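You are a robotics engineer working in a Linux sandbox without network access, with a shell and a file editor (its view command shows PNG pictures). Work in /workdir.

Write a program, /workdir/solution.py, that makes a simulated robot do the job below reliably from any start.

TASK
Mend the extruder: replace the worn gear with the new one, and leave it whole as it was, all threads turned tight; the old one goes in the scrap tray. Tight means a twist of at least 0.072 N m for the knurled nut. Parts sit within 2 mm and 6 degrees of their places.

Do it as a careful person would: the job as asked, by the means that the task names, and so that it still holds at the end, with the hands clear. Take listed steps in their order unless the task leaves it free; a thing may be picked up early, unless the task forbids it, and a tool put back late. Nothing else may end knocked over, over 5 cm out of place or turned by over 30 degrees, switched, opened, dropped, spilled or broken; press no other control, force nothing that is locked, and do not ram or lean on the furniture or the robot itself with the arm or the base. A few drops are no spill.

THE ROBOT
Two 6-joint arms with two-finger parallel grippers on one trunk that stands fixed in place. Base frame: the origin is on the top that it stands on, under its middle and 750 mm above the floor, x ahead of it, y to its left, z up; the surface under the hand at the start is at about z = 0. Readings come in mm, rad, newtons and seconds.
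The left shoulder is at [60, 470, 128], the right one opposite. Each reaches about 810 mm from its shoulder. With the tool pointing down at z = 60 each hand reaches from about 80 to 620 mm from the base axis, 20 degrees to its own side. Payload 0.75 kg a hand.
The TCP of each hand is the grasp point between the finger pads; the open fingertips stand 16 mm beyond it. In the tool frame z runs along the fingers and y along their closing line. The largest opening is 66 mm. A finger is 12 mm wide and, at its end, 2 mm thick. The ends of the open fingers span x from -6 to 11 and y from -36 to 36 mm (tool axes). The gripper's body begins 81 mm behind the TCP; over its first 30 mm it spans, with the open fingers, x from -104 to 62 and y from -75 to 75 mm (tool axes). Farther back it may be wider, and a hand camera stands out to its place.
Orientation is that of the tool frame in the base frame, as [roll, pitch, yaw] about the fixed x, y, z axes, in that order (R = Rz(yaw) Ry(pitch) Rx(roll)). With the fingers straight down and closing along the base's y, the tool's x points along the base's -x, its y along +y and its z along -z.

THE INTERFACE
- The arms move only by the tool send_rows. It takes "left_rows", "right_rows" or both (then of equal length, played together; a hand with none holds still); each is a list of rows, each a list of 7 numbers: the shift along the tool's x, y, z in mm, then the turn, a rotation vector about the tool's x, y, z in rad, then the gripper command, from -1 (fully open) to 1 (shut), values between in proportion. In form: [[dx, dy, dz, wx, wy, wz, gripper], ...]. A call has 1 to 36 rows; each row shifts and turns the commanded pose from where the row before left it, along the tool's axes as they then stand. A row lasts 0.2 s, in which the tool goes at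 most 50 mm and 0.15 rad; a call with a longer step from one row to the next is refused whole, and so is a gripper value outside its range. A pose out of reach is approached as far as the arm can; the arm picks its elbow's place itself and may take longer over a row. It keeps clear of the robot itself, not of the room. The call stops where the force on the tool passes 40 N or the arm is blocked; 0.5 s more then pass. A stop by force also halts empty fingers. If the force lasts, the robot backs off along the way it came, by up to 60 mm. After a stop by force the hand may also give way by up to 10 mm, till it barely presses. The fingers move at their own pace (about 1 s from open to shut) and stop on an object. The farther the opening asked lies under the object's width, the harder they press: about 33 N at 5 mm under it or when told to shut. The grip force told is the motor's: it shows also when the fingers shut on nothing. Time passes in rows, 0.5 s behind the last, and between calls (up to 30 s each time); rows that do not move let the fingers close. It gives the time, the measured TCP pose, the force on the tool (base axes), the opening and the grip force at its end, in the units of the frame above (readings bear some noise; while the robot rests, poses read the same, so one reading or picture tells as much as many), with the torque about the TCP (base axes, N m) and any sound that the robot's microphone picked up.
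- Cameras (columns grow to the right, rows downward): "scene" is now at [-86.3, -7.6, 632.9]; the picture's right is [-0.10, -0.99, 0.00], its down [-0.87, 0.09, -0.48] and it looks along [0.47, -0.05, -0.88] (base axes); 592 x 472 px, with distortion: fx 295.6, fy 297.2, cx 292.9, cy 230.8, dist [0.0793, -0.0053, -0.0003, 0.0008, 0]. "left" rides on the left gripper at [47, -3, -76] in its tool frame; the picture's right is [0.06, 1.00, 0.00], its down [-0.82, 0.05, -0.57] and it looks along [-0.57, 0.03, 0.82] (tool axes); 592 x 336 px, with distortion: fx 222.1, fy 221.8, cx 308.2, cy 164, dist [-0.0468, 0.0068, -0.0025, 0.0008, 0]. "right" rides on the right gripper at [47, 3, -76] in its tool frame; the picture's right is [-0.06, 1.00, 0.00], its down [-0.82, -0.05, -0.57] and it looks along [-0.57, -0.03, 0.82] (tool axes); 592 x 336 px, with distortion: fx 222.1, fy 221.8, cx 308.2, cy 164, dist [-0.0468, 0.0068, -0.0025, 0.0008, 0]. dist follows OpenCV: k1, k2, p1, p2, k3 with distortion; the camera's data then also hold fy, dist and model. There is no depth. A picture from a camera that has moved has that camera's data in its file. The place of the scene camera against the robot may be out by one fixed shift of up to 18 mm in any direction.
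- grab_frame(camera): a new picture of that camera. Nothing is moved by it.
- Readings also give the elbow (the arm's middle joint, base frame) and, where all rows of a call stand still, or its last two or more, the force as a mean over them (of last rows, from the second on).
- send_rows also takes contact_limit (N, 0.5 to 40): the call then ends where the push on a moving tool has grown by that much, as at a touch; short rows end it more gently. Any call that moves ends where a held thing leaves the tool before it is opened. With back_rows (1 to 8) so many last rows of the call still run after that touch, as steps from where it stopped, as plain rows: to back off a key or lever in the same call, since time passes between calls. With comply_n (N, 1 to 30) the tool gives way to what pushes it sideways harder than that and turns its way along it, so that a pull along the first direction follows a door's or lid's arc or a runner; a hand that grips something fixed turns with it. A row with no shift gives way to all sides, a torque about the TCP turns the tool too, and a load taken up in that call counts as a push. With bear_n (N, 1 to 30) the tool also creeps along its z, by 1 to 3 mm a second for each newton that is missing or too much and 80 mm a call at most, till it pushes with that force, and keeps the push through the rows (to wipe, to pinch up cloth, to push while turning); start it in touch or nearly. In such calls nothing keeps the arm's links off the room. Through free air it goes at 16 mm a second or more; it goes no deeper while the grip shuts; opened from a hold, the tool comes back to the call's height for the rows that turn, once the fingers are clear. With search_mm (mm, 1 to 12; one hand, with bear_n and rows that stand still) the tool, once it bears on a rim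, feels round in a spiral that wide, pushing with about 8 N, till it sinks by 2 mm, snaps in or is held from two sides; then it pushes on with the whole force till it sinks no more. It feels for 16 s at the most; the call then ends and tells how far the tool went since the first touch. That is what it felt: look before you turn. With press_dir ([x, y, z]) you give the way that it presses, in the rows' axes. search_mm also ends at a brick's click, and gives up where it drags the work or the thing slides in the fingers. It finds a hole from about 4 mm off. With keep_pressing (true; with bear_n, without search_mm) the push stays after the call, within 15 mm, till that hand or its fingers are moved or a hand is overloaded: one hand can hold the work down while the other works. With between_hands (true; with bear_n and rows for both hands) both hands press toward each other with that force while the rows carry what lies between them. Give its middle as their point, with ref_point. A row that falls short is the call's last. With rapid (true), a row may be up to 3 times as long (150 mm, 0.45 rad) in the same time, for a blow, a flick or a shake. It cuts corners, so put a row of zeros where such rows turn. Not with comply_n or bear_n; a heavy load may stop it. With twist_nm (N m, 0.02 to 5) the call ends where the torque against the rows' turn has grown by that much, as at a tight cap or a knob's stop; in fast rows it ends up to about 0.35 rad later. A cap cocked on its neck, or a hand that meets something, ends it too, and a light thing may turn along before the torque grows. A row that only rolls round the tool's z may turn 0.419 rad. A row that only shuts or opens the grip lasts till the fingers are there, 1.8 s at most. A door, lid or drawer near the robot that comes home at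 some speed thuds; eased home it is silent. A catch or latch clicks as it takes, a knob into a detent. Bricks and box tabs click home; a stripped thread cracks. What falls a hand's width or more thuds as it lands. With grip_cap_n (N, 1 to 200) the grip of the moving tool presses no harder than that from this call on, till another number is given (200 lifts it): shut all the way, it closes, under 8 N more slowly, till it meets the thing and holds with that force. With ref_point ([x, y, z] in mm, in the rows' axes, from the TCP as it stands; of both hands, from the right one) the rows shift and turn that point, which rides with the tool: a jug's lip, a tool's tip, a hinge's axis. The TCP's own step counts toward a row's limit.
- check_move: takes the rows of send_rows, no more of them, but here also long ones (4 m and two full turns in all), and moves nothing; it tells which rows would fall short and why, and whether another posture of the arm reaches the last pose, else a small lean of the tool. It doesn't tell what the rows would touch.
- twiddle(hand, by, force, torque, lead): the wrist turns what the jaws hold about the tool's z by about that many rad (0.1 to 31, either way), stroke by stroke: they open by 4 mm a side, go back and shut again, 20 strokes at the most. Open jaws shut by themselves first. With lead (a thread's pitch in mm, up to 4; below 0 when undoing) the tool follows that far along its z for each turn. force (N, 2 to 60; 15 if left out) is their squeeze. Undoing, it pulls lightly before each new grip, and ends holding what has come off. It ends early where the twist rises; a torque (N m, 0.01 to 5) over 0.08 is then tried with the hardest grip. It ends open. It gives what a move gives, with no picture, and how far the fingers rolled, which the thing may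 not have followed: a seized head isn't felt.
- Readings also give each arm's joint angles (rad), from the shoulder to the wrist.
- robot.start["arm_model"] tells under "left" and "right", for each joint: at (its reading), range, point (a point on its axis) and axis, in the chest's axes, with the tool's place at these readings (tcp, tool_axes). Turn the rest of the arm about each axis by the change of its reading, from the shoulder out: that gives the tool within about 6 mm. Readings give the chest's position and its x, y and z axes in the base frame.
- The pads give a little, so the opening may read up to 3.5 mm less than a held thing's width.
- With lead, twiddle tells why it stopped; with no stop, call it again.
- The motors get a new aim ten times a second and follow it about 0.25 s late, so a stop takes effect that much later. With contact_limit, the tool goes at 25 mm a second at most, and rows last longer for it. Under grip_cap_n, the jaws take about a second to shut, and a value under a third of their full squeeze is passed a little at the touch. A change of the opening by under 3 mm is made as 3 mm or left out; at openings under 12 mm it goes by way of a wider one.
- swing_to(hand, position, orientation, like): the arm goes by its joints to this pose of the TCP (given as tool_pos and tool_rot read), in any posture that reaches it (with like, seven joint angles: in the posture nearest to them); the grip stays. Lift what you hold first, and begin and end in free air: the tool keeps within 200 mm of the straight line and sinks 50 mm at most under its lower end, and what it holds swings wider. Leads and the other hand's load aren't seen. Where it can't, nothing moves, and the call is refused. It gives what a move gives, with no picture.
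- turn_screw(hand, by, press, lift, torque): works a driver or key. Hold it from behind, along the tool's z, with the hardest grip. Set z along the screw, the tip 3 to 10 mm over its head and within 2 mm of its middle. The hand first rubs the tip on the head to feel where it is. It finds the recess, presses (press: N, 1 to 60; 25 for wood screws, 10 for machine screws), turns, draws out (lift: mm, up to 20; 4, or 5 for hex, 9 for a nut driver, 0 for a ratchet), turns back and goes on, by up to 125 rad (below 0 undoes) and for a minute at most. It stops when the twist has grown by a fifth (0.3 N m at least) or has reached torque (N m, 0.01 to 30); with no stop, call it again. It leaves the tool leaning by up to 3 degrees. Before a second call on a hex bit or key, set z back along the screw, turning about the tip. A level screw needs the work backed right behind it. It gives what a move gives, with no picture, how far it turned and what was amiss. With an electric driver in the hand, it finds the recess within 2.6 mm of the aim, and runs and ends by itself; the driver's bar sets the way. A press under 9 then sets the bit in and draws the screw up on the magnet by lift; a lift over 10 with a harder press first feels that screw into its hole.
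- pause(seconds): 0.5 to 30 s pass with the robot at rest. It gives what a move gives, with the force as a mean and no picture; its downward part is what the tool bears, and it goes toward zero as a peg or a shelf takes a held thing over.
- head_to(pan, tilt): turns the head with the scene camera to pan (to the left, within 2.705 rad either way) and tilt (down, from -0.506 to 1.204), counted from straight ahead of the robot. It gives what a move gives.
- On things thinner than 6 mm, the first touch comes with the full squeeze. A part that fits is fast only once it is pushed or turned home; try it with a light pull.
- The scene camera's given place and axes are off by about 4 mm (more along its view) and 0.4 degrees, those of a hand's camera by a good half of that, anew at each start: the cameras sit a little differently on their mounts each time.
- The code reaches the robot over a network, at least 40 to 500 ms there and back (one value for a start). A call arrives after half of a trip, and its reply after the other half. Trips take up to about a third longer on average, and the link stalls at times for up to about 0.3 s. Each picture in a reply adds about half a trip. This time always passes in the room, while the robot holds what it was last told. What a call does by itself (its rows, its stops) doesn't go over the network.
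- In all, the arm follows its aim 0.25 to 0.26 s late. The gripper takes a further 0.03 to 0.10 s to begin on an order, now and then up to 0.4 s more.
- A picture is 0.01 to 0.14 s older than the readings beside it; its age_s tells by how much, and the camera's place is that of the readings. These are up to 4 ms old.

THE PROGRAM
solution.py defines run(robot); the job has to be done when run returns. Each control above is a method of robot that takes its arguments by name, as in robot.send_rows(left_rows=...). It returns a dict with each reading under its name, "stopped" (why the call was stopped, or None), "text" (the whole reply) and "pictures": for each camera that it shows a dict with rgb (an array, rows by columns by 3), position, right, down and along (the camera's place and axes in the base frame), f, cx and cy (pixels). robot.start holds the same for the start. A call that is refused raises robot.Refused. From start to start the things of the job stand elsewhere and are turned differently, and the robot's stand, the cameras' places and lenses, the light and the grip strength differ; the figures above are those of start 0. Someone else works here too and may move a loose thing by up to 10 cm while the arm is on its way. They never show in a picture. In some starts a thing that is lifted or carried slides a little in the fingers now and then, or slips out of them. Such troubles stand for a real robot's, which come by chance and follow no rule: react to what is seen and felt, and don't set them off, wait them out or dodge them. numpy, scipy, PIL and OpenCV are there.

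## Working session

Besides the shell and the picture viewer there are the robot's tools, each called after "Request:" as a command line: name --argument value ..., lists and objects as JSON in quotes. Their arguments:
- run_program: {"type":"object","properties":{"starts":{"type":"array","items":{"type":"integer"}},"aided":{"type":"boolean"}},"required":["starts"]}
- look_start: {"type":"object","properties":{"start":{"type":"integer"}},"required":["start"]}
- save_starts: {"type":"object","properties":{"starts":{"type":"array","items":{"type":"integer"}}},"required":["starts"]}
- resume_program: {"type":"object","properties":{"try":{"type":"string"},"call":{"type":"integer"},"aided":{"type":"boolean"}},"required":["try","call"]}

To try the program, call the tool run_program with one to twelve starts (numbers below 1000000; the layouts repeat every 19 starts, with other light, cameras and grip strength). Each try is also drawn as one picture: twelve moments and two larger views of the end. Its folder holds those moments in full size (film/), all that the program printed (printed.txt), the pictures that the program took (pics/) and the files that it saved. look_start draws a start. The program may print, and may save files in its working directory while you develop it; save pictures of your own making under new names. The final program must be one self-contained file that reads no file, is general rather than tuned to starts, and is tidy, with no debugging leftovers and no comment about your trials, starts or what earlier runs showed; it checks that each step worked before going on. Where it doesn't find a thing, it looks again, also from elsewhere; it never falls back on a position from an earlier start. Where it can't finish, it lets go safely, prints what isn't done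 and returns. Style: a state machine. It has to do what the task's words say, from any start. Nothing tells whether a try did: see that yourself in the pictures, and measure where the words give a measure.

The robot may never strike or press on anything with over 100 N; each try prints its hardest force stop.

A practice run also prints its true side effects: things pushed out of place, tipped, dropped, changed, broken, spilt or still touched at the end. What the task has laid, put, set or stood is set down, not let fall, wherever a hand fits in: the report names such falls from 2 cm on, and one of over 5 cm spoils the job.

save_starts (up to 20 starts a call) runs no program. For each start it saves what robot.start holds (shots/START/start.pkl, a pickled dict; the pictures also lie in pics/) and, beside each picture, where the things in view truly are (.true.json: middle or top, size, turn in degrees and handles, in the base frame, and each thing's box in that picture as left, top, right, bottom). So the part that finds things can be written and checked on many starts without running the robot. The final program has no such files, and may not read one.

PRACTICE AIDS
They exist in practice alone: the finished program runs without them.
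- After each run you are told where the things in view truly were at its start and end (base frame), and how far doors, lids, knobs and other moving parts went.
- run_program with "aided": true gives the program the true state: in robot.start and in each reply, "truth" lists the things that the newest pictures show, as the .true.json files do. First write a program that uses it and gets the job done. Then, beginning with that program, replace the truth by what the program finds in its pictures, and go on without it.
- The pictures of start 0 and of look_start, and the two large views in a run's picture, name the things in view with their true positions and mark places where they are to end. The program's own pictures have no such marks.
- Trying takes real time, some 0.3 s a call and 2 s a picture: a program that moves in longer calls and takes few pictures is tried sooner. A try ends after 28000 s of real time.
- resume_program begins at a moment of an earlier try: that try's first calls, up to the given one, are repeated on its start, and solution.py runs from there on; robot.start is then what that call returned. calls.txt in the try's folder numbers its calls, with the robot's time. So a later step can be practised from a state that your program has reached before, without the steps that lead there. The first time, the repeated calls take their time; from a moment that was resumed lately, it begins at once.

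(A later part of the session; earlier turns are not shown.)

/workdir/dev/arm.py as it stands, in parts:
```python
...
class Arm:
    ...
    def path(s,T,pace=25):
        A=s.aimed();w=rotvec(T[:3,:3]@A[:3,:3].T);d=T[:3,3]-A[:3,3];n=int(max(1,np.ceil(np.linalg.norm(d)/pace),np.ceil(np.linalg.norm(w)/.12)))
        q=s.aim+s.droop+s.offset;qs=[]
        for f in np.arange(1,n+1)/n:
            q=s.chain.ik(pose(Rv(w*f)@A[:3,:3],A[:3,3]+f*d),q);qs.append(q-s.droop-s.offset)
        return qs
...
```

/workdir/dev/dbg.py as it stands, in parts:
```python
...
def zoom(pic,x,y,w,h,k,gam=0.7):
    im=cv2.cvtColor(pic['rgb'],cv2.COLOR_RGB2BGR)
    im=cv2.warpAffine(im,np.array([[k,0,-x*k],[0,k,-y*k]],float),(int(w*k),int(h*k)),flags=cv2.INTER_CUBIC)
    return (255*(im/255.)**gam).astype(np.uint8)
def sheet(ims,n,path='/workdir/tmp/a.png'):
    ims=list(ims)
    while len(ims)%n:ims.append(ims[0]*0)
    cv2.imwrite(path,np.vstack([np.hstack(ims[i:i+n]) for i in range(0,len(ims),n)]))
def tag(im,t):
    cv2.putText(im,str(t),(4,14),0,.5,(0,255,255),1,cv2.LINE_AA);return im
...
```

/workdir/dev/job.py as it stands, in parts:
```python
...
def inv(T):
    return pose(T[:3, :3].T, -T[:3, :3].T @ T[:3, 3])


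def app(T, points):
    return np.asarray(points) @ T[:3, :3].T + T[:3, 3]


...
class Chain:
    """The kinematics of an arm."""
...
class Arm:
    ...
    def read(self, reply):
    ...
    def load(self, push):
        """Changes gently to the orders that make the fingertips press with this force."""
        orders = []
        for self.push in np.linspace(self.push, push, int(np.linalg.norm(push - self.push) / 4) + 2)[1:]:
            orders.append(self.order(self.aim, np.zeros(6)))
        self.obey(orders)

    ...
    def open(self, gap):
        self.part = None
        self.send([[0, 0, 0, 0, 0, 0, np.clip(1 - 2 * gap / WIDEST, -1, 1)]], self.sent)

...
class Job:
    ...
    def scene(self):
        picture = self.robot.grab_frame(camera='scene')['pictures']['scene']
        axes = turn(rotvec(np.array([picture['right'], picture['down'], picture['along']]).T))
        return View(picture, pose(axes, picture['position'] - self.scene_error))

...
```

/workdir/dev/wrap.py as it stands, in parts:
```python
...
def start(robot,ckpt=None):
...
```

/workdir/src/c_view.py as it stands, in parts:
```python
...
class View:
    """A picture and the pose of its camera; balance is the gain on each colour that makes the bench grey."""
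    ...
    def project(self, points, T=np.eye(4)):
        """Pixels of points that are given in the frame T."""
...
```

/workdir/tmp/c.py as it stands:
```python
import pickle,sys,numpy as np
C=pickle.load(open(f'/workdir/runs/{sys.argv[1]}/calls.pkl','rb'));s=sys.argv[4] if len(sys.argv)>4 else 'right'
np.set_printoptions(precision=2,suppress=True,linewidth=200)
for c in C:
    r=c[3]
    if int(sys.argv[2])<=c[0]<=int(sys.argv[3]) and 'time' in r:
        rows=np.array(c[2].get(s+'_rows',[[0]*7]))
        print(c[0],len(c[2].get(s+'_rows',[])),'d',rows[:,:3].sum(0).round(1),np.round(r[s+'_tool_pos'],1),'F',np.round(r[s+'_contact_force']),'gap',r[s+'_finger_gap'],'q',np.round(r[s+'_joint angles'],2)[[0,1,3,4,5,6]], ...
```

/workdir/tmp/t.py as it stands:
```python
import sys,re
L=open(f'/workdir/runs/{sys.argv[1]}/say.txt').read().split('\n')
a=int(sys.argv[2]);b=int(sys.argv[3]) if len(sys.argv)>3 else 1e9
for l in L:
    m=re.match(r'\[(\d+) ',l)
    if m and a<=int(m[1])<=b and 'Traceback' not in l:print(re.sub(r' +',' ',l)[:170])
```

```bash
cd /workdir && python3 tmp/t.py 041_start53 405 446 | cut -c1-160; python3 tmp/c.py 041_start53 420 446 left | cut -c1-150; python3 tmp/t.py 041_start53 585 860 | grep -v "load\|STATE\|glance\|None" | cut -c1-200
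```

```text
[406 535s] glide -24 False lag [ 1.08 -0.5 2.2 ] z 18.7 Fz [0.9, 0.0, 0.8, 9.1]
[407 536s] load [0. 0. 0.] at [ 116.07 -251.21 18.77] F [-0.2 1.5 -0.8]
[408 537s] load [0. 0. 0.] at [ 116.75 -251.3 19.38] F [-1. 2.2 -1.7]
[411 540s] put [ 117.06 -251.32 69.6 ] [ 0.01 0. -1. ] [('extruder cover', [124.0, -252.0, 5.0], -60.0, 0), ('new gear', [223.0, 41.0, 13.0], -91.0, 0), ('knurl
[411 540s] STATE take_off_gear [('extruder', [233.0, -187.0, 46.0], -104.0, 0), ('extruder cover', [124.0, -252.0, 5.0], -60.0, 0), ('new gear', [223.0, 41.0, 1
[414 545s] glance v53 True 0.94 [ 227.76 -186.01 0.48] -104.1
[416 549s] plan 0.0 [-15.5 -15.5] [-64.2 57. ]
[421 557s] find v54 0.79 at [ 240.59 -193.96 -0.6 ] -103.8 moved [12.86 -5.91 -1.11]
[423 562s] settle 2 [2.33 0.51 1.49] [-0.16 -0.4 0.2 ]
[433 575s] settle 10 [-0.03 0.09 -1.13] [ 0.23 -0.11 0.22]
[436 579s] settle 3 [ 0.04 0.26 -0.8 ] [ 0.24 -0.27 -0.02]
[443 586s] glide -20 False lag [ 2.77 -2.22 11.48] z 68.0 Fz [1.3, 3.7, 4.8, 5.5, 5.9, 6.2, 7.1]
[445 589s] Trouble in take_off_gear: the fingers shut to 15.4 mm, not 8 mm
[445 589s] STATE recover [('extruder', [233.0, -187.0, 46.0], -104.0, 0), ('extruder cover', [124.0, -252.0, 5.0], -60.0, 0), ('new gear', [223.0, 41.0, 13.0], 
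[446 590s] load [0. 0. 0.] at [ 188.6 -339.48 202.14] F [0.6 1.3 1. ]
420 0 d [0 0 0] [187.1 -94.  129. ] F [-1.  4.  0.] gap 19.6 q [ 1.4   0.45  1.37 -0.22  0.79  0.44] 
422 14 d [24.4 26.3 60.9] [ 222.7 -115.6   77.8] F [ 0. -1.  1.] gap 19.6 q [ 1.4   0.55  1.76 -2.41  0.48  2.61] 
423 3 d [-34.9 -16.1  -9.7] [ 216.6 -119.4   90.4] F [ 0.  0. -2.] gap 19.6 q [ 1.41  0.54  1.76 -2.44  0.48  2.64] 
424 7 d [25.7  5.6 41. ] [ 226.7 -147.7   70.4] F [-2.  4.  1.] gap 19.6 q [ 1.4   0.65  1.62 -2.4   0.44  2.6 ] 
425 3 d [-25.6  -1.2  -6.7] [ 227.5 -148.6   80.7] F [ 0. -1. -2.] gap 19.6 q [ 1.4   0.63  1.62 -2.4   0.44  2.6 ] 
426 3 d [29.   3.2  5.3] [ 230.6 -148.2   72.9] F [ 0. -1.  2.] gap 19.6 q [ 1.39  0.65  1.62 -2.44  0.44  2.64] 
427 3 d [-22.5  -8.   -7.9] [ 229.5 -148.    77.9] F [ 2. -4. -2.] gap 19.6 q [ 1.39  0.64  1.62 -2.41  0.44  2.61] 
428 3 d [22.   0.8  6.2] [ 227.5 -148.8   69.4] F [-1.  3.  2.] gap 19.6 q [ 1.39  0.65  1.62 -2.45  0.44  2.64] 
429 3 d [-21.7  -0.9  -7.2] [ 229.7 -148.4   79.4] F [ 1. -5. -2.] gap 19.6 q [ 1.39  0.64  1.62 -2.42  0.44  2.62] 
430 3 d [24.8  0.8  5.8] [ 228.1 -147.7   69.1] F [0. 1. 1.] gap 19.6 q [ 1.39  0.65  1.62 -2.43  0.44  2.62] 
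431 3 d [-28.7  -2.4  -6.3] [ 228.9 -148.3   77.4] F [-1. -0. -2.] gap 19.6 q [ 1.39  0.64  1.62 -2.42  0.44  2.61] 
432 3 d [26.2  2.3  5.2] [ 228.6 -148.    68.1] F [-1.  3.  1.] gap 19.6 q [ 1.39  0.65  1.62 -2.42  0.44  2.62] 
433 3 d [-20.4  -1.4  -7.9] [ 227.9 -148.3   73. ] F [ 1. -3. -2.] gap 19.6 q [ 1.4   0.65  1.62 -2.4   0.44  2.6 ] 
434 7 d [10.9  4.9 22.8] [ 233.5 -162.7   72.2] F [-1.  4.  1.] gap 19.6 q [ 1.39  0.69  1.54 -2.36  0.4   2.55] 
435 3 d [-17.5   0.5  -8.2] [ 233.3 -162.4   78.8] F [ 1. -5. -3.] gap 19.6 q [ 1.39  0.67  1.55 -2.38  0.4   2.56] 
436 3 d [17.4  0.9  8.2] [ 234.8 -162.1   73.3] F [-0.  5.  1.] gap 19.6 q [ 1.38  0.68  1.54 -2.38  0.4   2.55] 
437 2 d [ 5.6 -1.4 -0.6] [ 235.8 -162.2   72.9] F [ 0. -1.  1.] gap 19.6 q [ 1.38  0.69  1.54 -2.38  0.41  2.57] 
438 2 d [1.8 0.1 0.7] [ 236.3 -162.1   72.2] F [1. 2. 4.] gap 19.6 q [ 1.38  0.69  1.54 -2.38  0.42  2.57] 
439 2 d [1.8 0.1 0.7] [ 236.7 -163.1   72.1] F [-1.  4.  5.] gap 19.6 q [ 1.38  0.69  1.54 -2.39  0.42  2.58] 
440 2 d [1.8 0.1 0.7] [ 236.9 -163.7   72.1] F [-1.  3.  6.] gap 19.6 q [ 1.38  0.7   1.54 -2.39  0.43  2.58] 
441 2 d [1.8 0.1 0.7] [ 237.2 -164.    72. ] F [-0.  3.  6.] gap 19.6 q [ 1.38  0.7   1.54 -2.4   0.43  2.59] 
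442 2 d [1.8 0.1 0.7] [ 237.5 -164.3   71.8] F [-0.  2.  6.] gap 19.6 q [ 1.38  0.7   1.53 -2.41  0.44  2.6 ] 
443 2 d [1.8 0.1 0.7] [ 237.6 -164.5   71.7] F [-0.  2.  7.] gap 19.6 q [ 1.38  0.7   1.53 -2.41  0.44  2.6 ] 
444 1 d [0. 0. 0.] [ 238.3 -164.8   71.8] F [-2.  6.  8.] gap 15.4 q [ 1.38  0.7   1.53 -2.43  0.44  2.62] 
445 0 d [0 0 0] [ 238.3 -164.8   71.8] F [1. 3. 8.] gap 15.4 q [ 1.38  0.7   1.53 -2.43  0.44  2.62] 
446 0 d [0 0 0] [ 238.3 -164.8   71.8] F [-1.  3.  9.] gap 15.4 q [ 1.38  0.7   1.53 -2.43  0.44  2.62] 
[585 796s] INJECTED drop new gear [ 230.42 -181.63 146.62]
[587 799s] lies [('new gear', [258.0, -136.0, 12.0], -74.0, 37)]
[588 800s] Trouble in fit_gear: the new gear has slipped out
[615 841s] recognise ['v72'] new gear (array([ 255.12, -132.34, 9.07]), array([-0., -0., -1.]), [np.float64(0.87)])
[624 858s] recognise ['v73', 'v74', 'v75'] new gear (array([ 256.06, -131.41, 9.1 ]), array([-0., 0., -1.]), [np.float64(0.63), np.float64(0.81), np.float64(0.93)])
[633 874s] spot v77 6 new gear [ 254.7 -132.35 9.04] [ 0. -0. 1.] 0.76
[633 874s] Trouble in rescue: the hand cannot get at the new gear
[650 896s] Trouble in rescue: the new gear is not where it was
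[661 906s] recognise ['v82'] new gear (array([ 253.36, -133.68, 8.72]), array([-0.14, -0.99, 0. ]), [np.float64(0.86)])
[681 939s] recognise ['v87'] new gear (array([303.99, 202.2 , 8.95]), array([ 0.08, -1. , 0. ]), [np.float64(0.96)])
[690 948s] recognise ['v88', 'v89', 'v90'] new gear (array([303.91, 199.92, 8.89]), array([1. , 0.06, 0. ]), [np.float64(0.79), np.float64(0.85), np.float64(0.77)])
[699 958s] Trouble in rescue: the new gear is not where it was
[712 974s] recognise ['v94'] new gear (array([303.93, 201.5 , 8.82]), array([ 0.04, -1. , 0. ]), [np.float64(0.94)])
[721 982s] recognise ['v95', 'v96', 'v97'] new gear (array([303.34, 202.2 , 10.26]), array([ 0.07, -1. , -0. ]), [np.float64(0.79), np.float64(0.95), np.float64(0.85)])
[736 1000s] Trouble in rescue: the new gear is not where it was
[749 1016s] recognise ['v103'] new gear (array([303.31, 202.78, 10.02]), array([ 0.1, -1. , -0. ]), [np.float64(0.84)])
[764 1033s] recognise ['v107'] new gear (array([301.09, 278.79, 9.22]), array([ 1. , 0.03, -0. ]), [np.float64(0.83)])
[789 1063s] recognise ['v114'] new gear (array([304.32, 199.21, 8.83]), array([1. , 0.03, 0. ]), [np.float64(0.82)])
[798 1071s] recognise ['v115', 'v116', 'v117'] new gear (array([304.4 , 198.27, 8.91]), array([ 0.01, 1. , -0. ]), [np.float64(0.92), np.float64(0.95), np.float64(0.92)])
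[804 1082s] spot v118 3 new gear [303.4 202.28 10.33] [ 0.04 -1. -0. ] 0.86
[804 1082s] grip [298.24 202.05 22.79] z [ 0.62 0.03 -0.79] (np.float64(18.0), np.float64(36.0)) ease 7 righting [0. 1.57] [('new gear', [258.0, -136.0, 12.0], -74.0, 37)
[811 1092s] settle 3 [ 0.1 -0.06 0.23] [ 0.04 -0.02 0.29]
[825 1110s] Trouble in rescue: the left hand does not get to its place
[840 1130s] recognise ['v121'] new gear (array([303.9 , 202.2 , 9.49]), array([ 0.07, -1. , 0. ]), [np.float64(0.83)])
[849 1137s] recognise ['v122', 'v123', 'v124'] new gear (array([303.58, 201.92, 10.18]), array([ 0.09, -1. , 0. ]), [np.float64(0.79), np.float64(0.89), np.float64(0.9)])
[854 1144s] Not done: the new gear is not home; the cover is not back on; the nuts are not both tight; the last check is not passed
```

```bash
cd /workdir && python3 tmp/t.py 041_start58 471 660 | grep -v "load\|glance\|None" | cut -c1-200 | sed 's/STATE \([a-z_]*\).*/STATE \1/'; python3 tmp/c.py 041_start58 510 520 left | cut -c1-150
```

```text
[471 664s] HEARD thud
[471 664s] INJECTED drop new gear [207.06 -98.23 142.89]
[473 667s] lies [('new gear', [149.0, 60.0, 9.0], 40.0, 90)]
[474 668s] Trouble in fit_gear: the new gear has slipped out
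[474 668s] STATE recover
[481 674s] STATE search
[496 697s] recognise ['v57'] new gear (array([150.47, 57.73, 8.89]), array([ 0.62, -0.78, -0. ]), [np.float64(1.19)])
[506 720s] recognise ['v58', 'v59', 'v60'] new gear (array([150.53, 58.71, 10.2 ]), array([ 0.67, -0.75, 0. ]), [np.float64(1.24), np.float64(1.34), np.float64(0.73)])
[506 720s] STATE rescue
[512 734s] spot v61 3 new gear [150.52 59.23 10.09] [ 0.66 -0.75 0. ] 1.27
[512 734s] grip [156.88 52.02 19.55] z [-0.33 0.37 -0.87] (18, 36) ease 42 righting [0.66 0.38] [('new gear', [149.0, 60.0, 9.0], 40.0, 90)]
[517 741s] settle 1 [-1.3 -0.1 -2.01] [-0.05 0.42 -0.27]
[519 744s] settle 2 [ 0. 0.16 -0.71] [-0.03 -0.04 0.14]
[520 745s] Trouble in rescue: the fingers shut to 0.0 mm, not 18 mm
[520 745s] STATE recover
[530 758s] STATE search
[535 766s] recognise ['v64'] new gear (array([140.16, 68.78, 7.54]), array([ 0.97, -0.25, -0. ]), [np.float64(1.38)])
[545 789s] recognise ['v65', 'v66', 'v67'] new gear (array([140.72, 70.03, 7.98]), array([ 0.96, -0.28, -0. ]), [np.float64(1.27), np.float64(1.06), np.float64(0.93)])
[545 789s] STATE rescue
[551 804s] spot v68 3 new gear [140.69 69.73 7.9 ] [ 0.96 -0.29 -0. ] 1.29
[551 804s] grip [145.64 68.25 20.36] z [-0.59 0.18 -0.79] (18, 36) ease 45 righting [-0.52 -0.38] [('new gear', [138.0, 72.0, 9.0], 74.0, 90)]
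[556 814s] settle 1 [-1.4 0.13 -0.06] [-0.06 -0.24 0. ]
[559 818s] settle 3 [0.01 0.57 1.14] [-0.04 -0. 0.01]
[560 820s] shut 16.8
[565 836s] hold v70 1.0 [-3.13 0.02 19.99] [ -0.15 -50.42 -0.07]
[568 840s] settle 3 [0.11 0.2 0.74] [-0.24 -0.29 -0.13]
[574 846s] glide -24 False lag [-1.04 -0.3 4.55] z 22.0 Fz [1.3, 1.0, 2.4, 3.6, 6.4, 9.1]
[579 851s] put [170.12 -39.3 64.07] [-0.36 -0.35 -0.86] [('extruder cover', [108.0, -115.0, 5.0], -103.0, 0), ('new gear', [147.0, -62.0, 9.0], -74.0, 0), ('knurled nut',
[579 851s] STATE search
[584 860s] recognise ['v71'] new gear (array([146.81, -64.65, 8.97]), array([ 0., 0., -1.]), [np.float64(1.41)])
[594 884s] recognise ['v72', 'v73', 'v74'] new gear (array([147.09, -64.7 , 8.27]), array([-0., -0., -1.]), [np.float64(1.27), np.float64(1.34), np.float64(1.28)])
[594 884s] STATE fit_gear
[598 888s] spot v75 3 new gear [147.08 -64.59 8.26] [ 0. -0. 1.] 1.27
[598 888s] grip [145.26 -65.42 24.76] z [ 0. 0. -1.] (18, 36) ease 36 righting [-0. 0.] [('new gear', [147.0, -62.0, 9.0], -74.0, 0)]
[601 893s] settle 2 [0.17 0.76 0.44] [ 0.19 -0.02 -0.08]
[602 895s] settle 1 [-0.21 -0.42 -1.56] [ 0.1 -0.01 0.06]
[603 896s] shut 16.8
[607 902s] hold v76 0.76 [ 2.39 -0.09 22.87] [-0.09 -1.53 -0. ]
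[609 905s] settle 2 [ 0.59 -0.36 0.83] [ 0.25 -0.12 -0.14]
[611 906s] hold v77 0.81 [ 2.79 -0.24 22.21] [-0.07 -1.54 -0. ]
[615 912s] settle 4 [-0.45 0.09 0.58] [0.02 0.02 0.19]
[622 918s] glide -7 True lag [ 0.05 0.45 -0.24] z 98.5 Fz [1.1, 0.8, 1.7, 1.2, 1.0, 0.8, 0.6]
[623 918s] shut 16.8
[635 930s] glide -35.1 False lag [0.46 0.3 2.32] z 77.7 Fz [1.6, 1.0, 1.7, 1.4, 2.3, 2.0, 1.6, 1.3, 2.3, 1.7, 8.5, 14.2]
[639 935s] STATE press_gear
[646 942s] settle 3 [0.56 0.32 0.18] [ 0.01 0.01 -0.09]
[648 944s] glide -6 True lag [-0.13 -0.23 -1.23] z 94.4 Fz [1.7, 1.8]
[651 947s] glide -12.0 False lag [-0.09 0.12 0.06] z 89.6 Fz [0.9, 2.3, 8.9]
[657 952s] HEARD snap
510 14 d [-173.4 -217.4  149.5] [149.2  66.   57.5] F [ 1. -1.  1.] gap 35.6 q [1.35 0.33 1.71 0.02 1.13 0.56] 
511 0 d [0 0 0] [149.2  65.8  56.8] F [ 1. -0.  1.] gap 35.6 q [1.35 0.33 1.72 0.02 1.13 0.56] 
513 9 d [-49.   -1.8  -1.2] [166.1  42.4  50.4] F [-3.  6. -0.] gap 35.6 q [1.23 0.75 1.11 0.22 1.79 0.38] 
514 0 d [0 0 0] [166.1  42.   50.3] F [-4.  6. -1.] gap 35.6 q [1.23 0.76 1.11 0.22 1.8  0.38] 
516 1 d [0. 0. 0.] [166.2  41.9  50.3] F [-1.  5. -0.] gap 35.6 q [1.23 0.76 1.11 0.22 1.8  0.38] 
517 6 d [ 6.6 -2.7 18.1] [158.7  52.1  30.1] F [ 2. -6. -1.] gap 35.6 q [1.24 0.74 1.21 0.22 1.71 0.37] 
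518 6 d [-5.8  2.5 19.6] [157.5  54.1  21.7] F [ 1. -1.  2.] gap 35.6 q [1.24 0.74 1.24 0.22 1.68 0.37] 
519 3 d [ 3.7  0.2 -9.2] [157.2  55.4  20.5] F [ 3. -6. -0.] gap 35.6 q [1.24 0.74 1.25 0.22 1.67 0.37] 
520 1 d [0. 0. 0.] [157.5  54.3  24.6] F [ 2. -4.  0.] gap 0.0 q [1.24 0.72 1.25 0.21 1.67 0.38] 
```

```bash
cd /workdir && cat tmp/v7.py tmp/v4.py; python3 tmp/t.py 041_start51 185 425 | grep "recog\|Trouble" | cut -c1-150 | grep -v None; ls runs/041_start51/pics | grep scene | head -30; python3 - <<'E'
import pickle,numpy as np,sys
sys.path.insert(0,'dev');import job
for run,p in (('041_start51',(254,-300)),('041_start54',(31,-67))):
    L=pickle.load(open(f'runs/{run}/log.pkl','rb'))
    for i,v in enumerate(L):
        c=v['camera'][:3,3]
        if v['n']>(185 if '51' in run else 310) and np.hypot(c[0]-p[0],c[1]-p[1])<130: print(run,i,v['n'],c.round())
E
```

```text
# crops around a base-frame point: RUN x y z views...
import sys;sys.path.insert(0,'/workdir/dev')
from dbg import *
run=sys.argv[1];p=np.array(sys.argv[2:5],float);L=pickle.load(open(f'/workdir/runs/{run}/log.pkl','rb'));ims=[]
for i in sys.argv[5:]:
    e=L[int(i)];v=View(e['picture'],e['camera'],e['balance']);size=int(70*222/np.linalg.norm(p-e['camera'][:3,3]))
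    ims.append(tag(zoom(v.picture,*np.int32(v.project(p)-size/2),size,size,241/size,1)[:240,:240].copy(),i))
sheet(ims,min(5,len(ims)))
import os;os.environ['OMP_NUM_THREADS']='1'
import sys;sys.path.insert(0,'/workdir/dev')
from dbg import *
def job(run,ck):return pickle.load(open(glob.glob(f'/workdir/runs/{run}/ck_{ck}_*')[0],'rb'))
def view(run,i):
    e=pickle.load(open(f'/workdir/runs/{run}/log.pkl','rb'))[i];v=View(e['picture'],e['camera'],e['balance']);v.hidden=e['hidden'];return v
if __name__=='__main__':
  j=job('039_start17',395)
  for i in (45,46,47,49,50,51,53,59):
    v=view('039_start17',i);T=j.recognise(v,j.worn,np.array([198,37,9.]),70 if i in(45,49) else 4)
    print(i,None if T is None else (app(T,[0,0,9]),T[:3,2],np.round(v.likeness(worn_gear_shape(),T),2)))
  for r in ('039_start16','039_start9','039_start17'):
    j=job(r,55);v=view(r,19);T=j.recognise(v,j.new,app(job(r,64).new.pose,[0,0,9]),4)
    print(r,None if T is None else (app(T,[0,0,9]),T[:3,2],np.round(v.likeness(new_gear_shape(),T),2)))
[185 323s] Trouble in take_off_nut: the knurled nut has slipped out
[206 355s] recognise ['v36'] knurled nut (array([ 252.1 , -300.08, 7.12]), array([-0., 0., -1.]), [np.float64(0.79)])
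[253 437s] recognise ['v48'] knurled nut (array([ 43.97, -203.44, 19.45]), array([ 1. , 0.05, -0. ]), [np.float64(0.84)])
[359 620s] recognise ['v75'] knurled nut (array([200.69, 172.98, 7.66]), array([ 0.98, -0.19, -0. ]), [np.float64(0.85)])
[376 652s] recognise ['v80'] knurled nut (array([275.33, 235.31, 9.29]), array([ 0.98, -0.18, -0. ]), [np.float64(0.76)])
[389 679s] recognise ['v84'] knurled nut (array([198.32, 279.8 , 6.67]), array([-0., -0., 1.]), [np.float64(0.87)])
[422 739s] Trouble in search: the knurled nut is nowhere to be seen
000_scene.json
000_scene.png
006_scene.json
006_scene.png
039_scene.json
039_scene.png
071_scene.json
071_scene.png
106_scene.json
106_scene.png
234_scene.json
234_scene.png
486_scene.json
486_scene.png
041_start51 34 196 [ 199. -269.  219.]
041_start51 35 202 [ 218. -332.  219.]
041_start51 36 206 [ 218. -366.  222.]
041_start51 37 215 [ 299. -300.  143.]
041_start51 38 215 [ 292. -323.  141.]
041_start51 39 215 [ 299. -300.  142.]
041_start51 46 245 [ 155. -283.  218.]
041_start51 53 270 [ 157. -380.  219.]
041_start51 57 286 [ 215. -275.  224.]
041_start51 59 294 [ 213. -209.  224.]
041_start51 60 298 [ 218. -339.  227.]
041_start51 95 434 [ 127. -277.  218.]
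041_start51 96 440 [ 219. -331.  218.]
041_start51 97 444 [ 233. -389.  219.]
041_start51 104 474 [ 158. -284.  218.]
041_start51 111 499 [ 159. -381.  219.]
041_start51 115 515 [ 216. -276.  224.]
041_start51 117 523 [ 216. -208.  224.]
041_start51 118 527 [ 219. -339.  227.]
041_start54 53 341 [ 48. -80. 216.]
041_start54 65 391 [ 48. -79. 216.]
```

```bash
cd /workdir && cat dev/dbg.py | head -30; cat > tmp/a1.py <<'E'
import sys;sys.path.insert(0,'/workdir/dev')
from dbg import *
ims=[]
for run,p,vs in (('041_start51',(252,-300,7),(34,35,36,37,38,39)),('041_start54',(22,-63,7),(53,65))):
    p=np.array(p,float);L=pickle.load(open(f'/workdir/runs/{run}/log.pkl','rb'))
    for i in vs:
        e=L[i];v=View(e['picture'],e['camera'],e['balance']);size=int(90*222/np.linalg.norm(p-e['camera'][:3,3]))
        ims.append(tag(zoom(v.picture,*np.int32(v.project(p)-size/2),size,size,241/size,1)[:240,:240].copy(),str(i)))
sheet(ims,4)
E
python3 tmp/a1.py
```

```text
import sys,pickle,json,glob;sys.path.insert(0,'/workdir/dev')
from job import *
np.set_printoptions(precision=2,suppress=True,linewidth=200)
def zoom(pic,x,y,w,h,k,gam=0.7):
    im=cv2.cvtColor(pic['rgb'],cv2.COLOR_RGB2BGR)
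    im=cv2.warpAffine(im,np.array([[k,0,-x*k],[0,k,-y*k]],float),(int(w*k),int(h*k)),flags=cv2.INTER_CUBIC)
    return (255*(im/255.)**gam).astype(np.uint8)
def sheet(ims,n,path='/workdir/tmp/a.png'):
    ims=list(ims)
    while len(ims)%n:ims.append(ims[0]*0)
    cv2.imwrite(path,np.vstack([np.hstack(ims[i:i+n]) for i in range(0,len(ims),n)]))
def tag(im,t):
    cv2.putText(im,str(t),(4,14),0,.5,(0,255,255),1,cv2.LINE_AA);return im
def draw(v,solids,T,size=150,k=3,label=''):
    c=v.project([0,0,max(s.z1 for s in solids)*.7],T);o=np.int32(c-size/2);im=zoom(v.picture,*o,size,size,k)
    P,uv,nv,ti,w=v.borders(solids,T)
    if len(P):
        q,s=v.edges_near(uv,nv,ti,2)
        for u,z,ww in zip(uv,q,s):
            cv2.circle(im,tuple(np.int32((u-o)*k*16)),16,(255,255,0) if ww>0 and np.linalg.norm(u-z)<.8 else (255,0,255),-1,cv2.LINE_AA,4)
    return tag(im,label)
def campose(pic): return pose(Rotation.from_matrix(np.array([pic['right'],pic['down'],pic['along']]).T).as_matrix(),pic['position'])
def truth(s):
    T={}
    for f in sorted(glob.glob(f'/workdir/shots/{s}/pics/*.true.json')):
        J=json.load(open(f));J=J if isinstance(J,list) else J.get('things',J)
        for t in J:T.setdefault(t['name'],t)
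    return T
```

View /workdir/tmp/a.png

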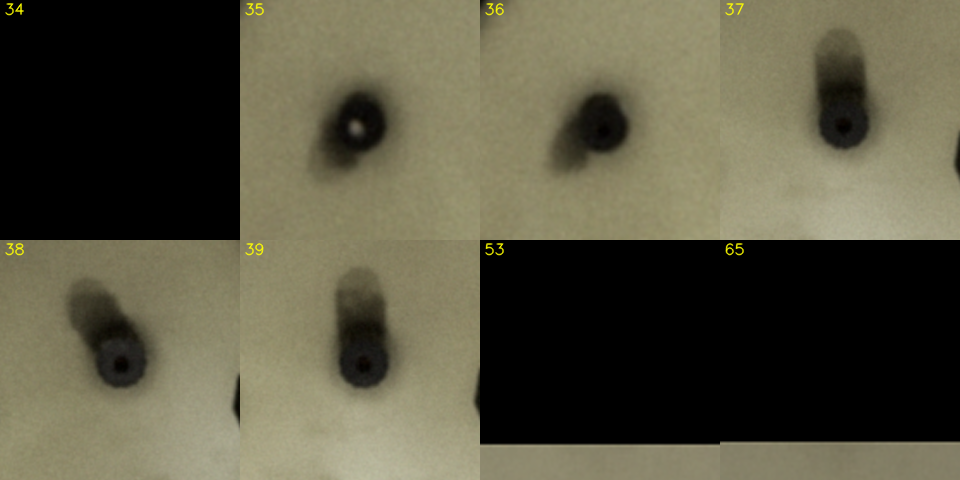

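```bash
cd /workdir && ls runs/041_start5[2-8]/pics runs/041_start60/pics runs/040_start4[1-5]/pics | grep -i "scene.png\|:" | tr '\n' ' '; cat > tmp/a2.py <<'E'
import sys;sys.path.insert(0,'/workdir/dev')
from dbg import *
ims=[]
for run,k in (('041_start51',4),('041_start54',5),('041_start52',None),('041_start58',-1),('041_start53',None),('041_start60',None)):
    fs=sorted(glob.glob(f'/workdir/runs/{run}/pics/*scene.png'),key=lambda f:int(f.split('/')[-1].split('_')[0]))
    a,b=(np.log(cv2.GaussianBlur(np.float32(cv2.imread(f)),(0,0),1)+25) for f in (fs[1],fs[k if k else (-1 if run!='041_start52' else 7)]))
    d=b-a;d-=np.median(d,(0,1))
    im=np.uint8(np.clip(128+d*250,0,255))[110:330,90:500]
    ims.append(tag(cv2.resize(im,None,fx=1.5,fy=1.5),run))
sheet(ims,2)
E
python3 tmp/a2.py
```

```text
runs/040_start41/pics: 000_scene.png 006_scene.png 041_scene.png 075_scene.png 179_scene.png 235_scene.png 268_scene.png 301_scene.png 334_scene.png 366_scene.png 538_scene.png 646_scene.png 655_scene.png 696_scene.png 738_scene.png 816_scene.png 851_scene.png runs/040_start42/pics: 000_scene.png 006_scene.png 038_scene.png 070_scene.png 085_scene.png 1013_scene.png 1250_scene.png 1480_scene.png 1707_scene.png 189_scene.png 1942_scene.png 285_scene.png 326_scene.png 433_scene.png 478_scene.png 517_scene.png 769_scene.png runs/040_start43/pics: 000_scene.png 006_scene.png 038_scene.png 070_scene.png 081_scene.png 1172_scene.png 1367_scene.png 1544_scene.png 189_scene.png 293_scene.png 331_scene.png 367_scene.png 515_scene.png 555_scene.png 587_scene.png 622_scene.png 800_scene.png 978_scene.png runs/040_start44/pics: 000_scene.png 006_scene.png 038_scene.png 068_scene.png 080_scene.png 211_scene.png 252_scene.png 276_scene.png 294_scene.png 311_scene.png 325_scene.png runs/040_start45/pics: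 000_scene.png 006_scene.png 038_scene.png 070_scene.png 081_scene.png 1066_scene.png 1264_scene.png 1461_scene.png 1658_scene.png 184_scene.png 1855_scene.png 285_scene.png 327_scene.png 475_scene.png 675_scene.png 874_scene.png runs/041_start52/pics: 000_scene.png 006_scene.png 038_scene.png 070_scene.png 109_scene.png 1131_scene.png 1158_scene.png 231_scene.png 347_scene.png 389_scene.png 441_scene.png 536_scene.png 587_scene.png 630_scene.png 677_scene.png 714_scene.png 823_scene.png runs/041_start53/pics: 000_scene.png 006_scene.png 038_scene.png 068_scene.png 108_scene.png 305_scene.png 419_scene.png 461_scene.png 512_scene.png 663_scene.png 678_scene.png 695_scene.png 724_scene.png 744_scene.png 775_scene.png 812_scene.png 852_scene.png runs/041_start54/pics: 000_scene.png 006_scene.png 038_scene.png 070_scene.png 104_scene.png 244_scene.png 377_scene.png 429_scene.png runs/041_start55/pics: 000_scene.png 006_scene.png 038_scene.png 070_scene.png 105_scene.png 234_scene.png 357_scene.png 409_scene.png 441_scene.png 600_scene.png 615_scene.png 631_scene.png 678_scene.png runs/041_start56/pics: 000_scene.png 006_scene.png 038_scene.png 070_scene.png 108_scene.png 243_scene.png 272_scene.png 381_scene.png 426_scene.png 680_scene.png runs/041_start57/pics: 000_scene.png 006_scene.png 038_scene.png 070_scene.png 097_scene.png 212_scene.png 319_scene.png 360_scene.png 460_scene.png 502_scene.png 651_scene.png 817_scene.png 857_scene.png 900_scene.png 940_scene.png 981_scene.png runs/041_start58/pics: 000_scene.png 006_scene.png 038_scene.png 068_scene.png 105_scene.png 1198_scene.png 222_scene.png 346_scene.png 390_scene.png 534_scene.png 556_scene.png 596_scene.png 963_scene.png runs/041_start60/pics: 000_scene.png 006_scene.png 038_scene.png 070_scene.png 099_scene.png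 305_scene.png 417_scene.png 458_scene.png 626_scene.png 679_scene.png 765_scene.png 
```

View /workdir/tmp/a.png

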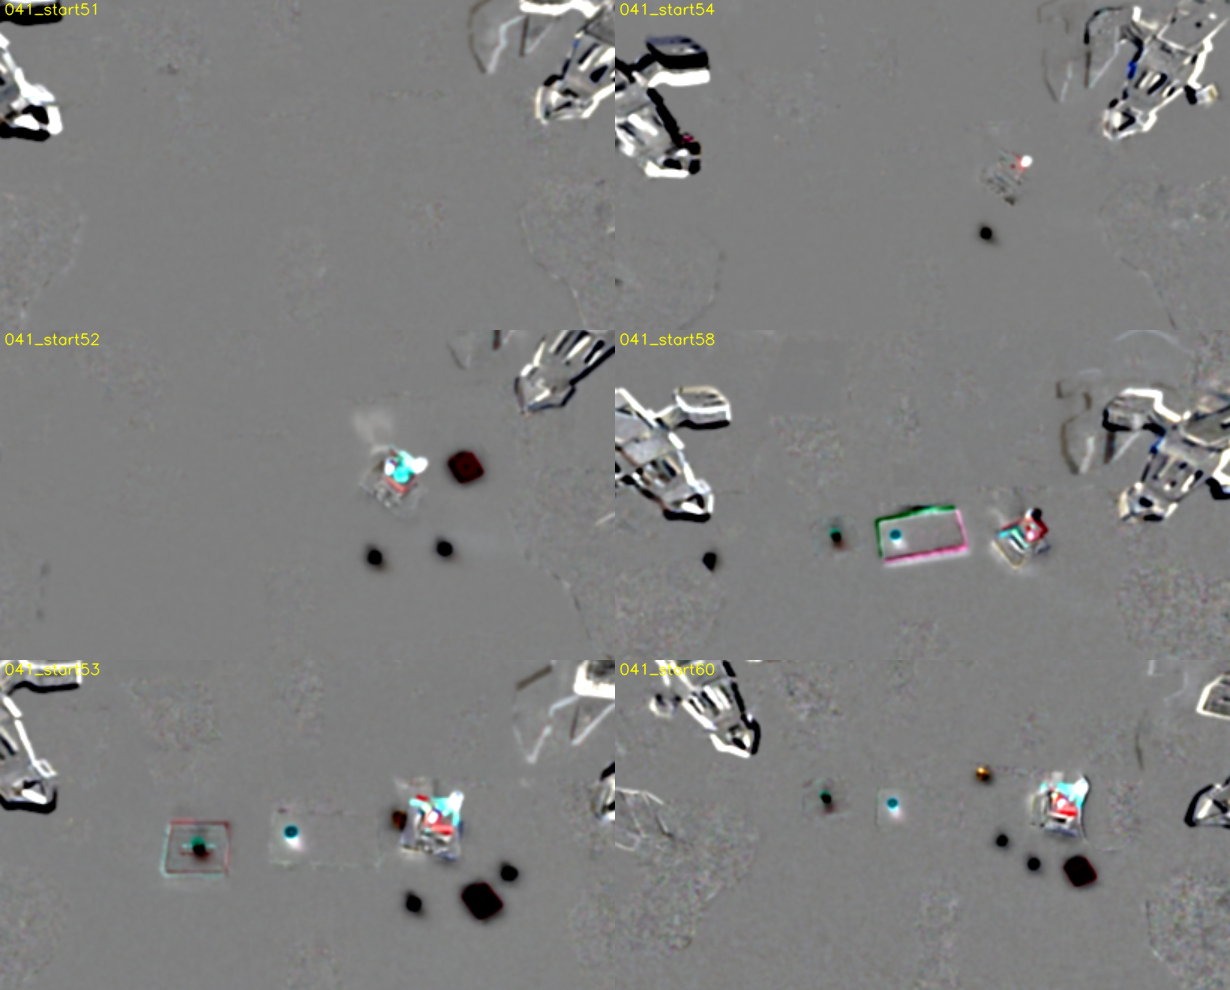

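```bash
cd /workdir && python3 - <<'E'
import pickle,glob,numpy as np,re,collections
np.set_printoptions(precision=2,suppress=True)
D=[];N=collections.defaultdict(list)
for d in glob.glob('runs/041_*'):
    C=pickle.load(open(d+'/calls.pkl','rb'))
    for a,b in zip(C,C[1:]):
        for s in('left','right'):
            r=a[2].get(s+'_rows')
            if r and len(r)>=3 and np.abs(np.array(r)[-2:,:6]).max()<1e-6 and b[1]=='pause' and not a[3]['stopped']:
                D.append(np.array(b[3][s+'_tool_pos'])-a[3][s+'_tool_pos'])
    for m in re.finditer(r'settle (\d+) ',open(d+'/say.txt').read()):N[d[-2:]].append(int(m[1]))
D=np.array(D);print(len(D),np.percentile(np.abs(D),[50,90,99,100],axis=0))
for k,v in sorted(N.items()):print(k,len(v),np.bincount(v))
import sys;sys.path.insert(0,'dev');import job
S=pickle.load(open('shots/0/start.pkl','rb'));c=job.Chain(S['arm_model']['right'],S['chest position']);print(c.points,c.home[:3,3],np.linalg.norm(np.diff(c.points,axis=0),axis=1),np.linalg.norm(c.points[4]-c.points[2]),np.linalg.norm(c.home[:3,3]-c.points[4]))
E
cat > tmp/a3.py <<'E'
import sys;sys.path.insert(0,'/workdir/dev')
from dbg import *
L=pickle.load(open('/workdir/runs/041_start54/log.pkl','rb'))
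ims=[]
P=np.array([350,30,150.])
for i,e in enumerate(L):
    v=View(e['picture'],e['camera'],e['balance']);u=v.project(P);z=app(inv(e['camera']),P)[2]
    if z>30 and (u>40).all() and (u<v.size-40).all(): print(i,e['camera'][:3,3].round(),u.round())
E
python3 tmp/a3.py
```

```text
31 [[0.1  0.2  0.2 ]
 [0.2  0.3  0.3 ]
 [0.76 0.37 1.  ]
 [1.   0.4  1.  ]]
50 86 [ 0 24 36 17  5  2  0  0  1  0  0  0  1]
51 10 [0 5 1 2 2]
52 81 [ 0 24 32 14  6  3  1  0  1]
53 47 [ 0 17 17  7  1  3  1  0  0  0  1]
54 20 [0 7 6 4 2 0 0 1]
55 81 [ 0 10 28 24 12  5  0  1  0  0  0  1]
56 86 [ 0 25 40 11  5  2  1  1  0  0  1]
57 60 [ 0 27 20 10  2  1]
58 67 [ 0 16 23 17  4  4  2  1]
59 68 [ 0 27 27  8  0  2  2  1  0  0  0  0  0  0  0  1]
60 53 [ 0 25 15  9  1  2  0  0  0  0  1]
61 43 [ 0 23 17  3]
[[  60.  -469.9   80.2]
 [  60.  -469.9  128.2]
 [  39.3 -471.   433.4]
 [ 238.1 -460.6  453.2]
 [ 337.4 -455.4  463.1]
 [ 335.6 -455.4  358.4]] [ 334.1 -455.4  263.4] [ 48.   305.9  200.05  99.93 104.72] 299.98176611254223 199.7272640377372
0 [-90.  -8. 630.] [263. 170.]
9 [-107.   17.  630.] [272. 164.]
23 [200.  95. 211.] [457. 293.]
```

```bash
cd /workdir && python3 - <<'E'
import pickle,glob
seen={}
for d in ['runs/041_start54','runs/041_start53','runs/041_start58']:
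    for c in pickle.load(open(d+'/calls.pkl','rb')):
        for t in c[3].get('truth') or []:
            if 'size' in t or 'corners' in t: seen.setdefault(t['name'],{k:v for k,v in t.items() if k in('centre','size','yaw','foot_top_z','corners')})
for k,v in seen.items():print(k,v)
E
cat > tmp/a3.py <<'E'
import sys;sys.path.insert(0,'/workdir/dev')
from dbg import *
L=pickle.load(open('/workdir/runs/041_start54/log.pkl','rb'))
e=L[0];v=View(e['picture'],e['camera'],e['balance']);k=5;x,y=190,70
im=zoom(v.picture,x,y,180,170,k)
for z,c in ((0,(0,255,0)),(100,(255,255,0)),(200,(0,255,255)),(280,(255,0,255))):
    for X in (300,330,360):
        u=(v.project([X,30,z])-[x,y])*k;cv2.circle(im,tuple(np.int32(u)),3,c,-1);cv2.putText(im,f'{X},{z}',tuple(np.int32(u+[60 if z in(0,200) else -110,3])),0,.4,c,1)
cv2.imwrite('/workdir/tmp/a.png',im)
E
python3 tmp/a3.py
```

```text
extruder {'centre': [190.0, -201.0, 46.0], 'size': [90.0, 70.0, 91.0], 'yaw': -139.0, 'foot_top_z': [0.0, 91.0]}
extruder cover {'centre': [190.0, -201.0, 77.0], 'size': [42.0, 42.0, 9.0], 'yaw': -139.0, 'foot_top_z': [73.0, 82.0]}
new gear {'centre': [227.0, 46.0, 13.0], 'size': [18.0, 18.0, 18.0], 'yaw': -86.0, 'foot_top_z': [4.0, 22.0]}
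knurled nut {'centre': [191.0, -179.0, 89.0], 'size': [18.0, 18.0, 14.0], 'yaw': -139.0, 'foot_top_z': [82.0, 96.0]}
scrap {'size': [94.0, 84.0], 'yaw': -79.0}
spares tray {'centre': [231.0, -9.0, 5.0], 'size': [180.0, 96.0, 9.0], 'yaw': -86.0, 'foot_top_z': [0.0, 9.0]}
leaflet {'centre': [376.0, -215.0, 169.0], 'size': [420.0, 143.0, 338.0], 'yaw': -90.0, 'foot_top_z': [0.0, 338.0]}
soldering iron {'centre': [325.0, -440.0, 39.0], 'size': [18.0, 200.0, 18.0], 'yaw': -90.0, 'foot_top_z': [28.0, 51.0]}
scrap tray {'centre': [207.0, 175.0, 10.0], 'size': [100.0, 90.0, 20.0], 'yaw': -79.0, 'foot_top_z': [0.0, 20.0]}
iron rest {'centre': [300.0, -440.0, 24.0], 'size': [60.0, 170.0, 48.0], 'yaw': -90.0, 'foot_top_z': [0.0, 48.0]}
soldering iron cord {'centre': [306.0, -378.0, 6.0], 'corners': [[450.0, -415.0, 25.0], [398.0, -334.0, 3.0], [192.0, -378.0, 3.0], [201.0, -436.0, 17.0]]}
battery cell {'centre': [220.0, 325.0, 9.0], 'size': [65.0, 18.0, 17.0], 'yaw': 0.0, 'foot_top_z': [0.0, 17.0]}
pasted board {'centre': [225.0, 400.0, 6.0], 'size': [70.0, 50.0, 12.0], 'yaw': -86.0, 'foot_top_z': [0.0, 12.0]}
rough bracket {'centre': [220.0, 520.0, 21.0], 'size': [45.0, 30.0, 42.0], 'yaw': -90.0, 'foot_top_z': [0.0, 42.0]}
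worn gear {'centre': [190.0, -201.0, 63.0], 'size': [18.0, 18.0, 18.0], 'yaw': -139.0, 'foot_top_z': [54.0, 72.0]}
cell charger {'centre': [400.0, 440.0, 17.0], 'size': [120.0, 170.0, 34.0], 'yaw': -90.0, 'foot_top_z': [0.0, 34.0]}
tip cleaner {'centre': [440.0, -550.0, 20.0], 'size': [64.0, 64.0, 40.0], 'yaw': -90.0, 'foot_top_z': [0.0, 40.0]}
spent carbon filter {'centre': [461.0, -180.0, 138.0], 'size': [140.0, 20.0, 175.0], 'yaw': -90.0, 'foot_top_z': [50.0, 225.0]}
red plug {'centre': [174.0, -703.0, 5.0], 'size': [10.0, 15.0, 25.0], 'yaw': 1.0, 'foot_top_z': [0.0, 10.0]}
```

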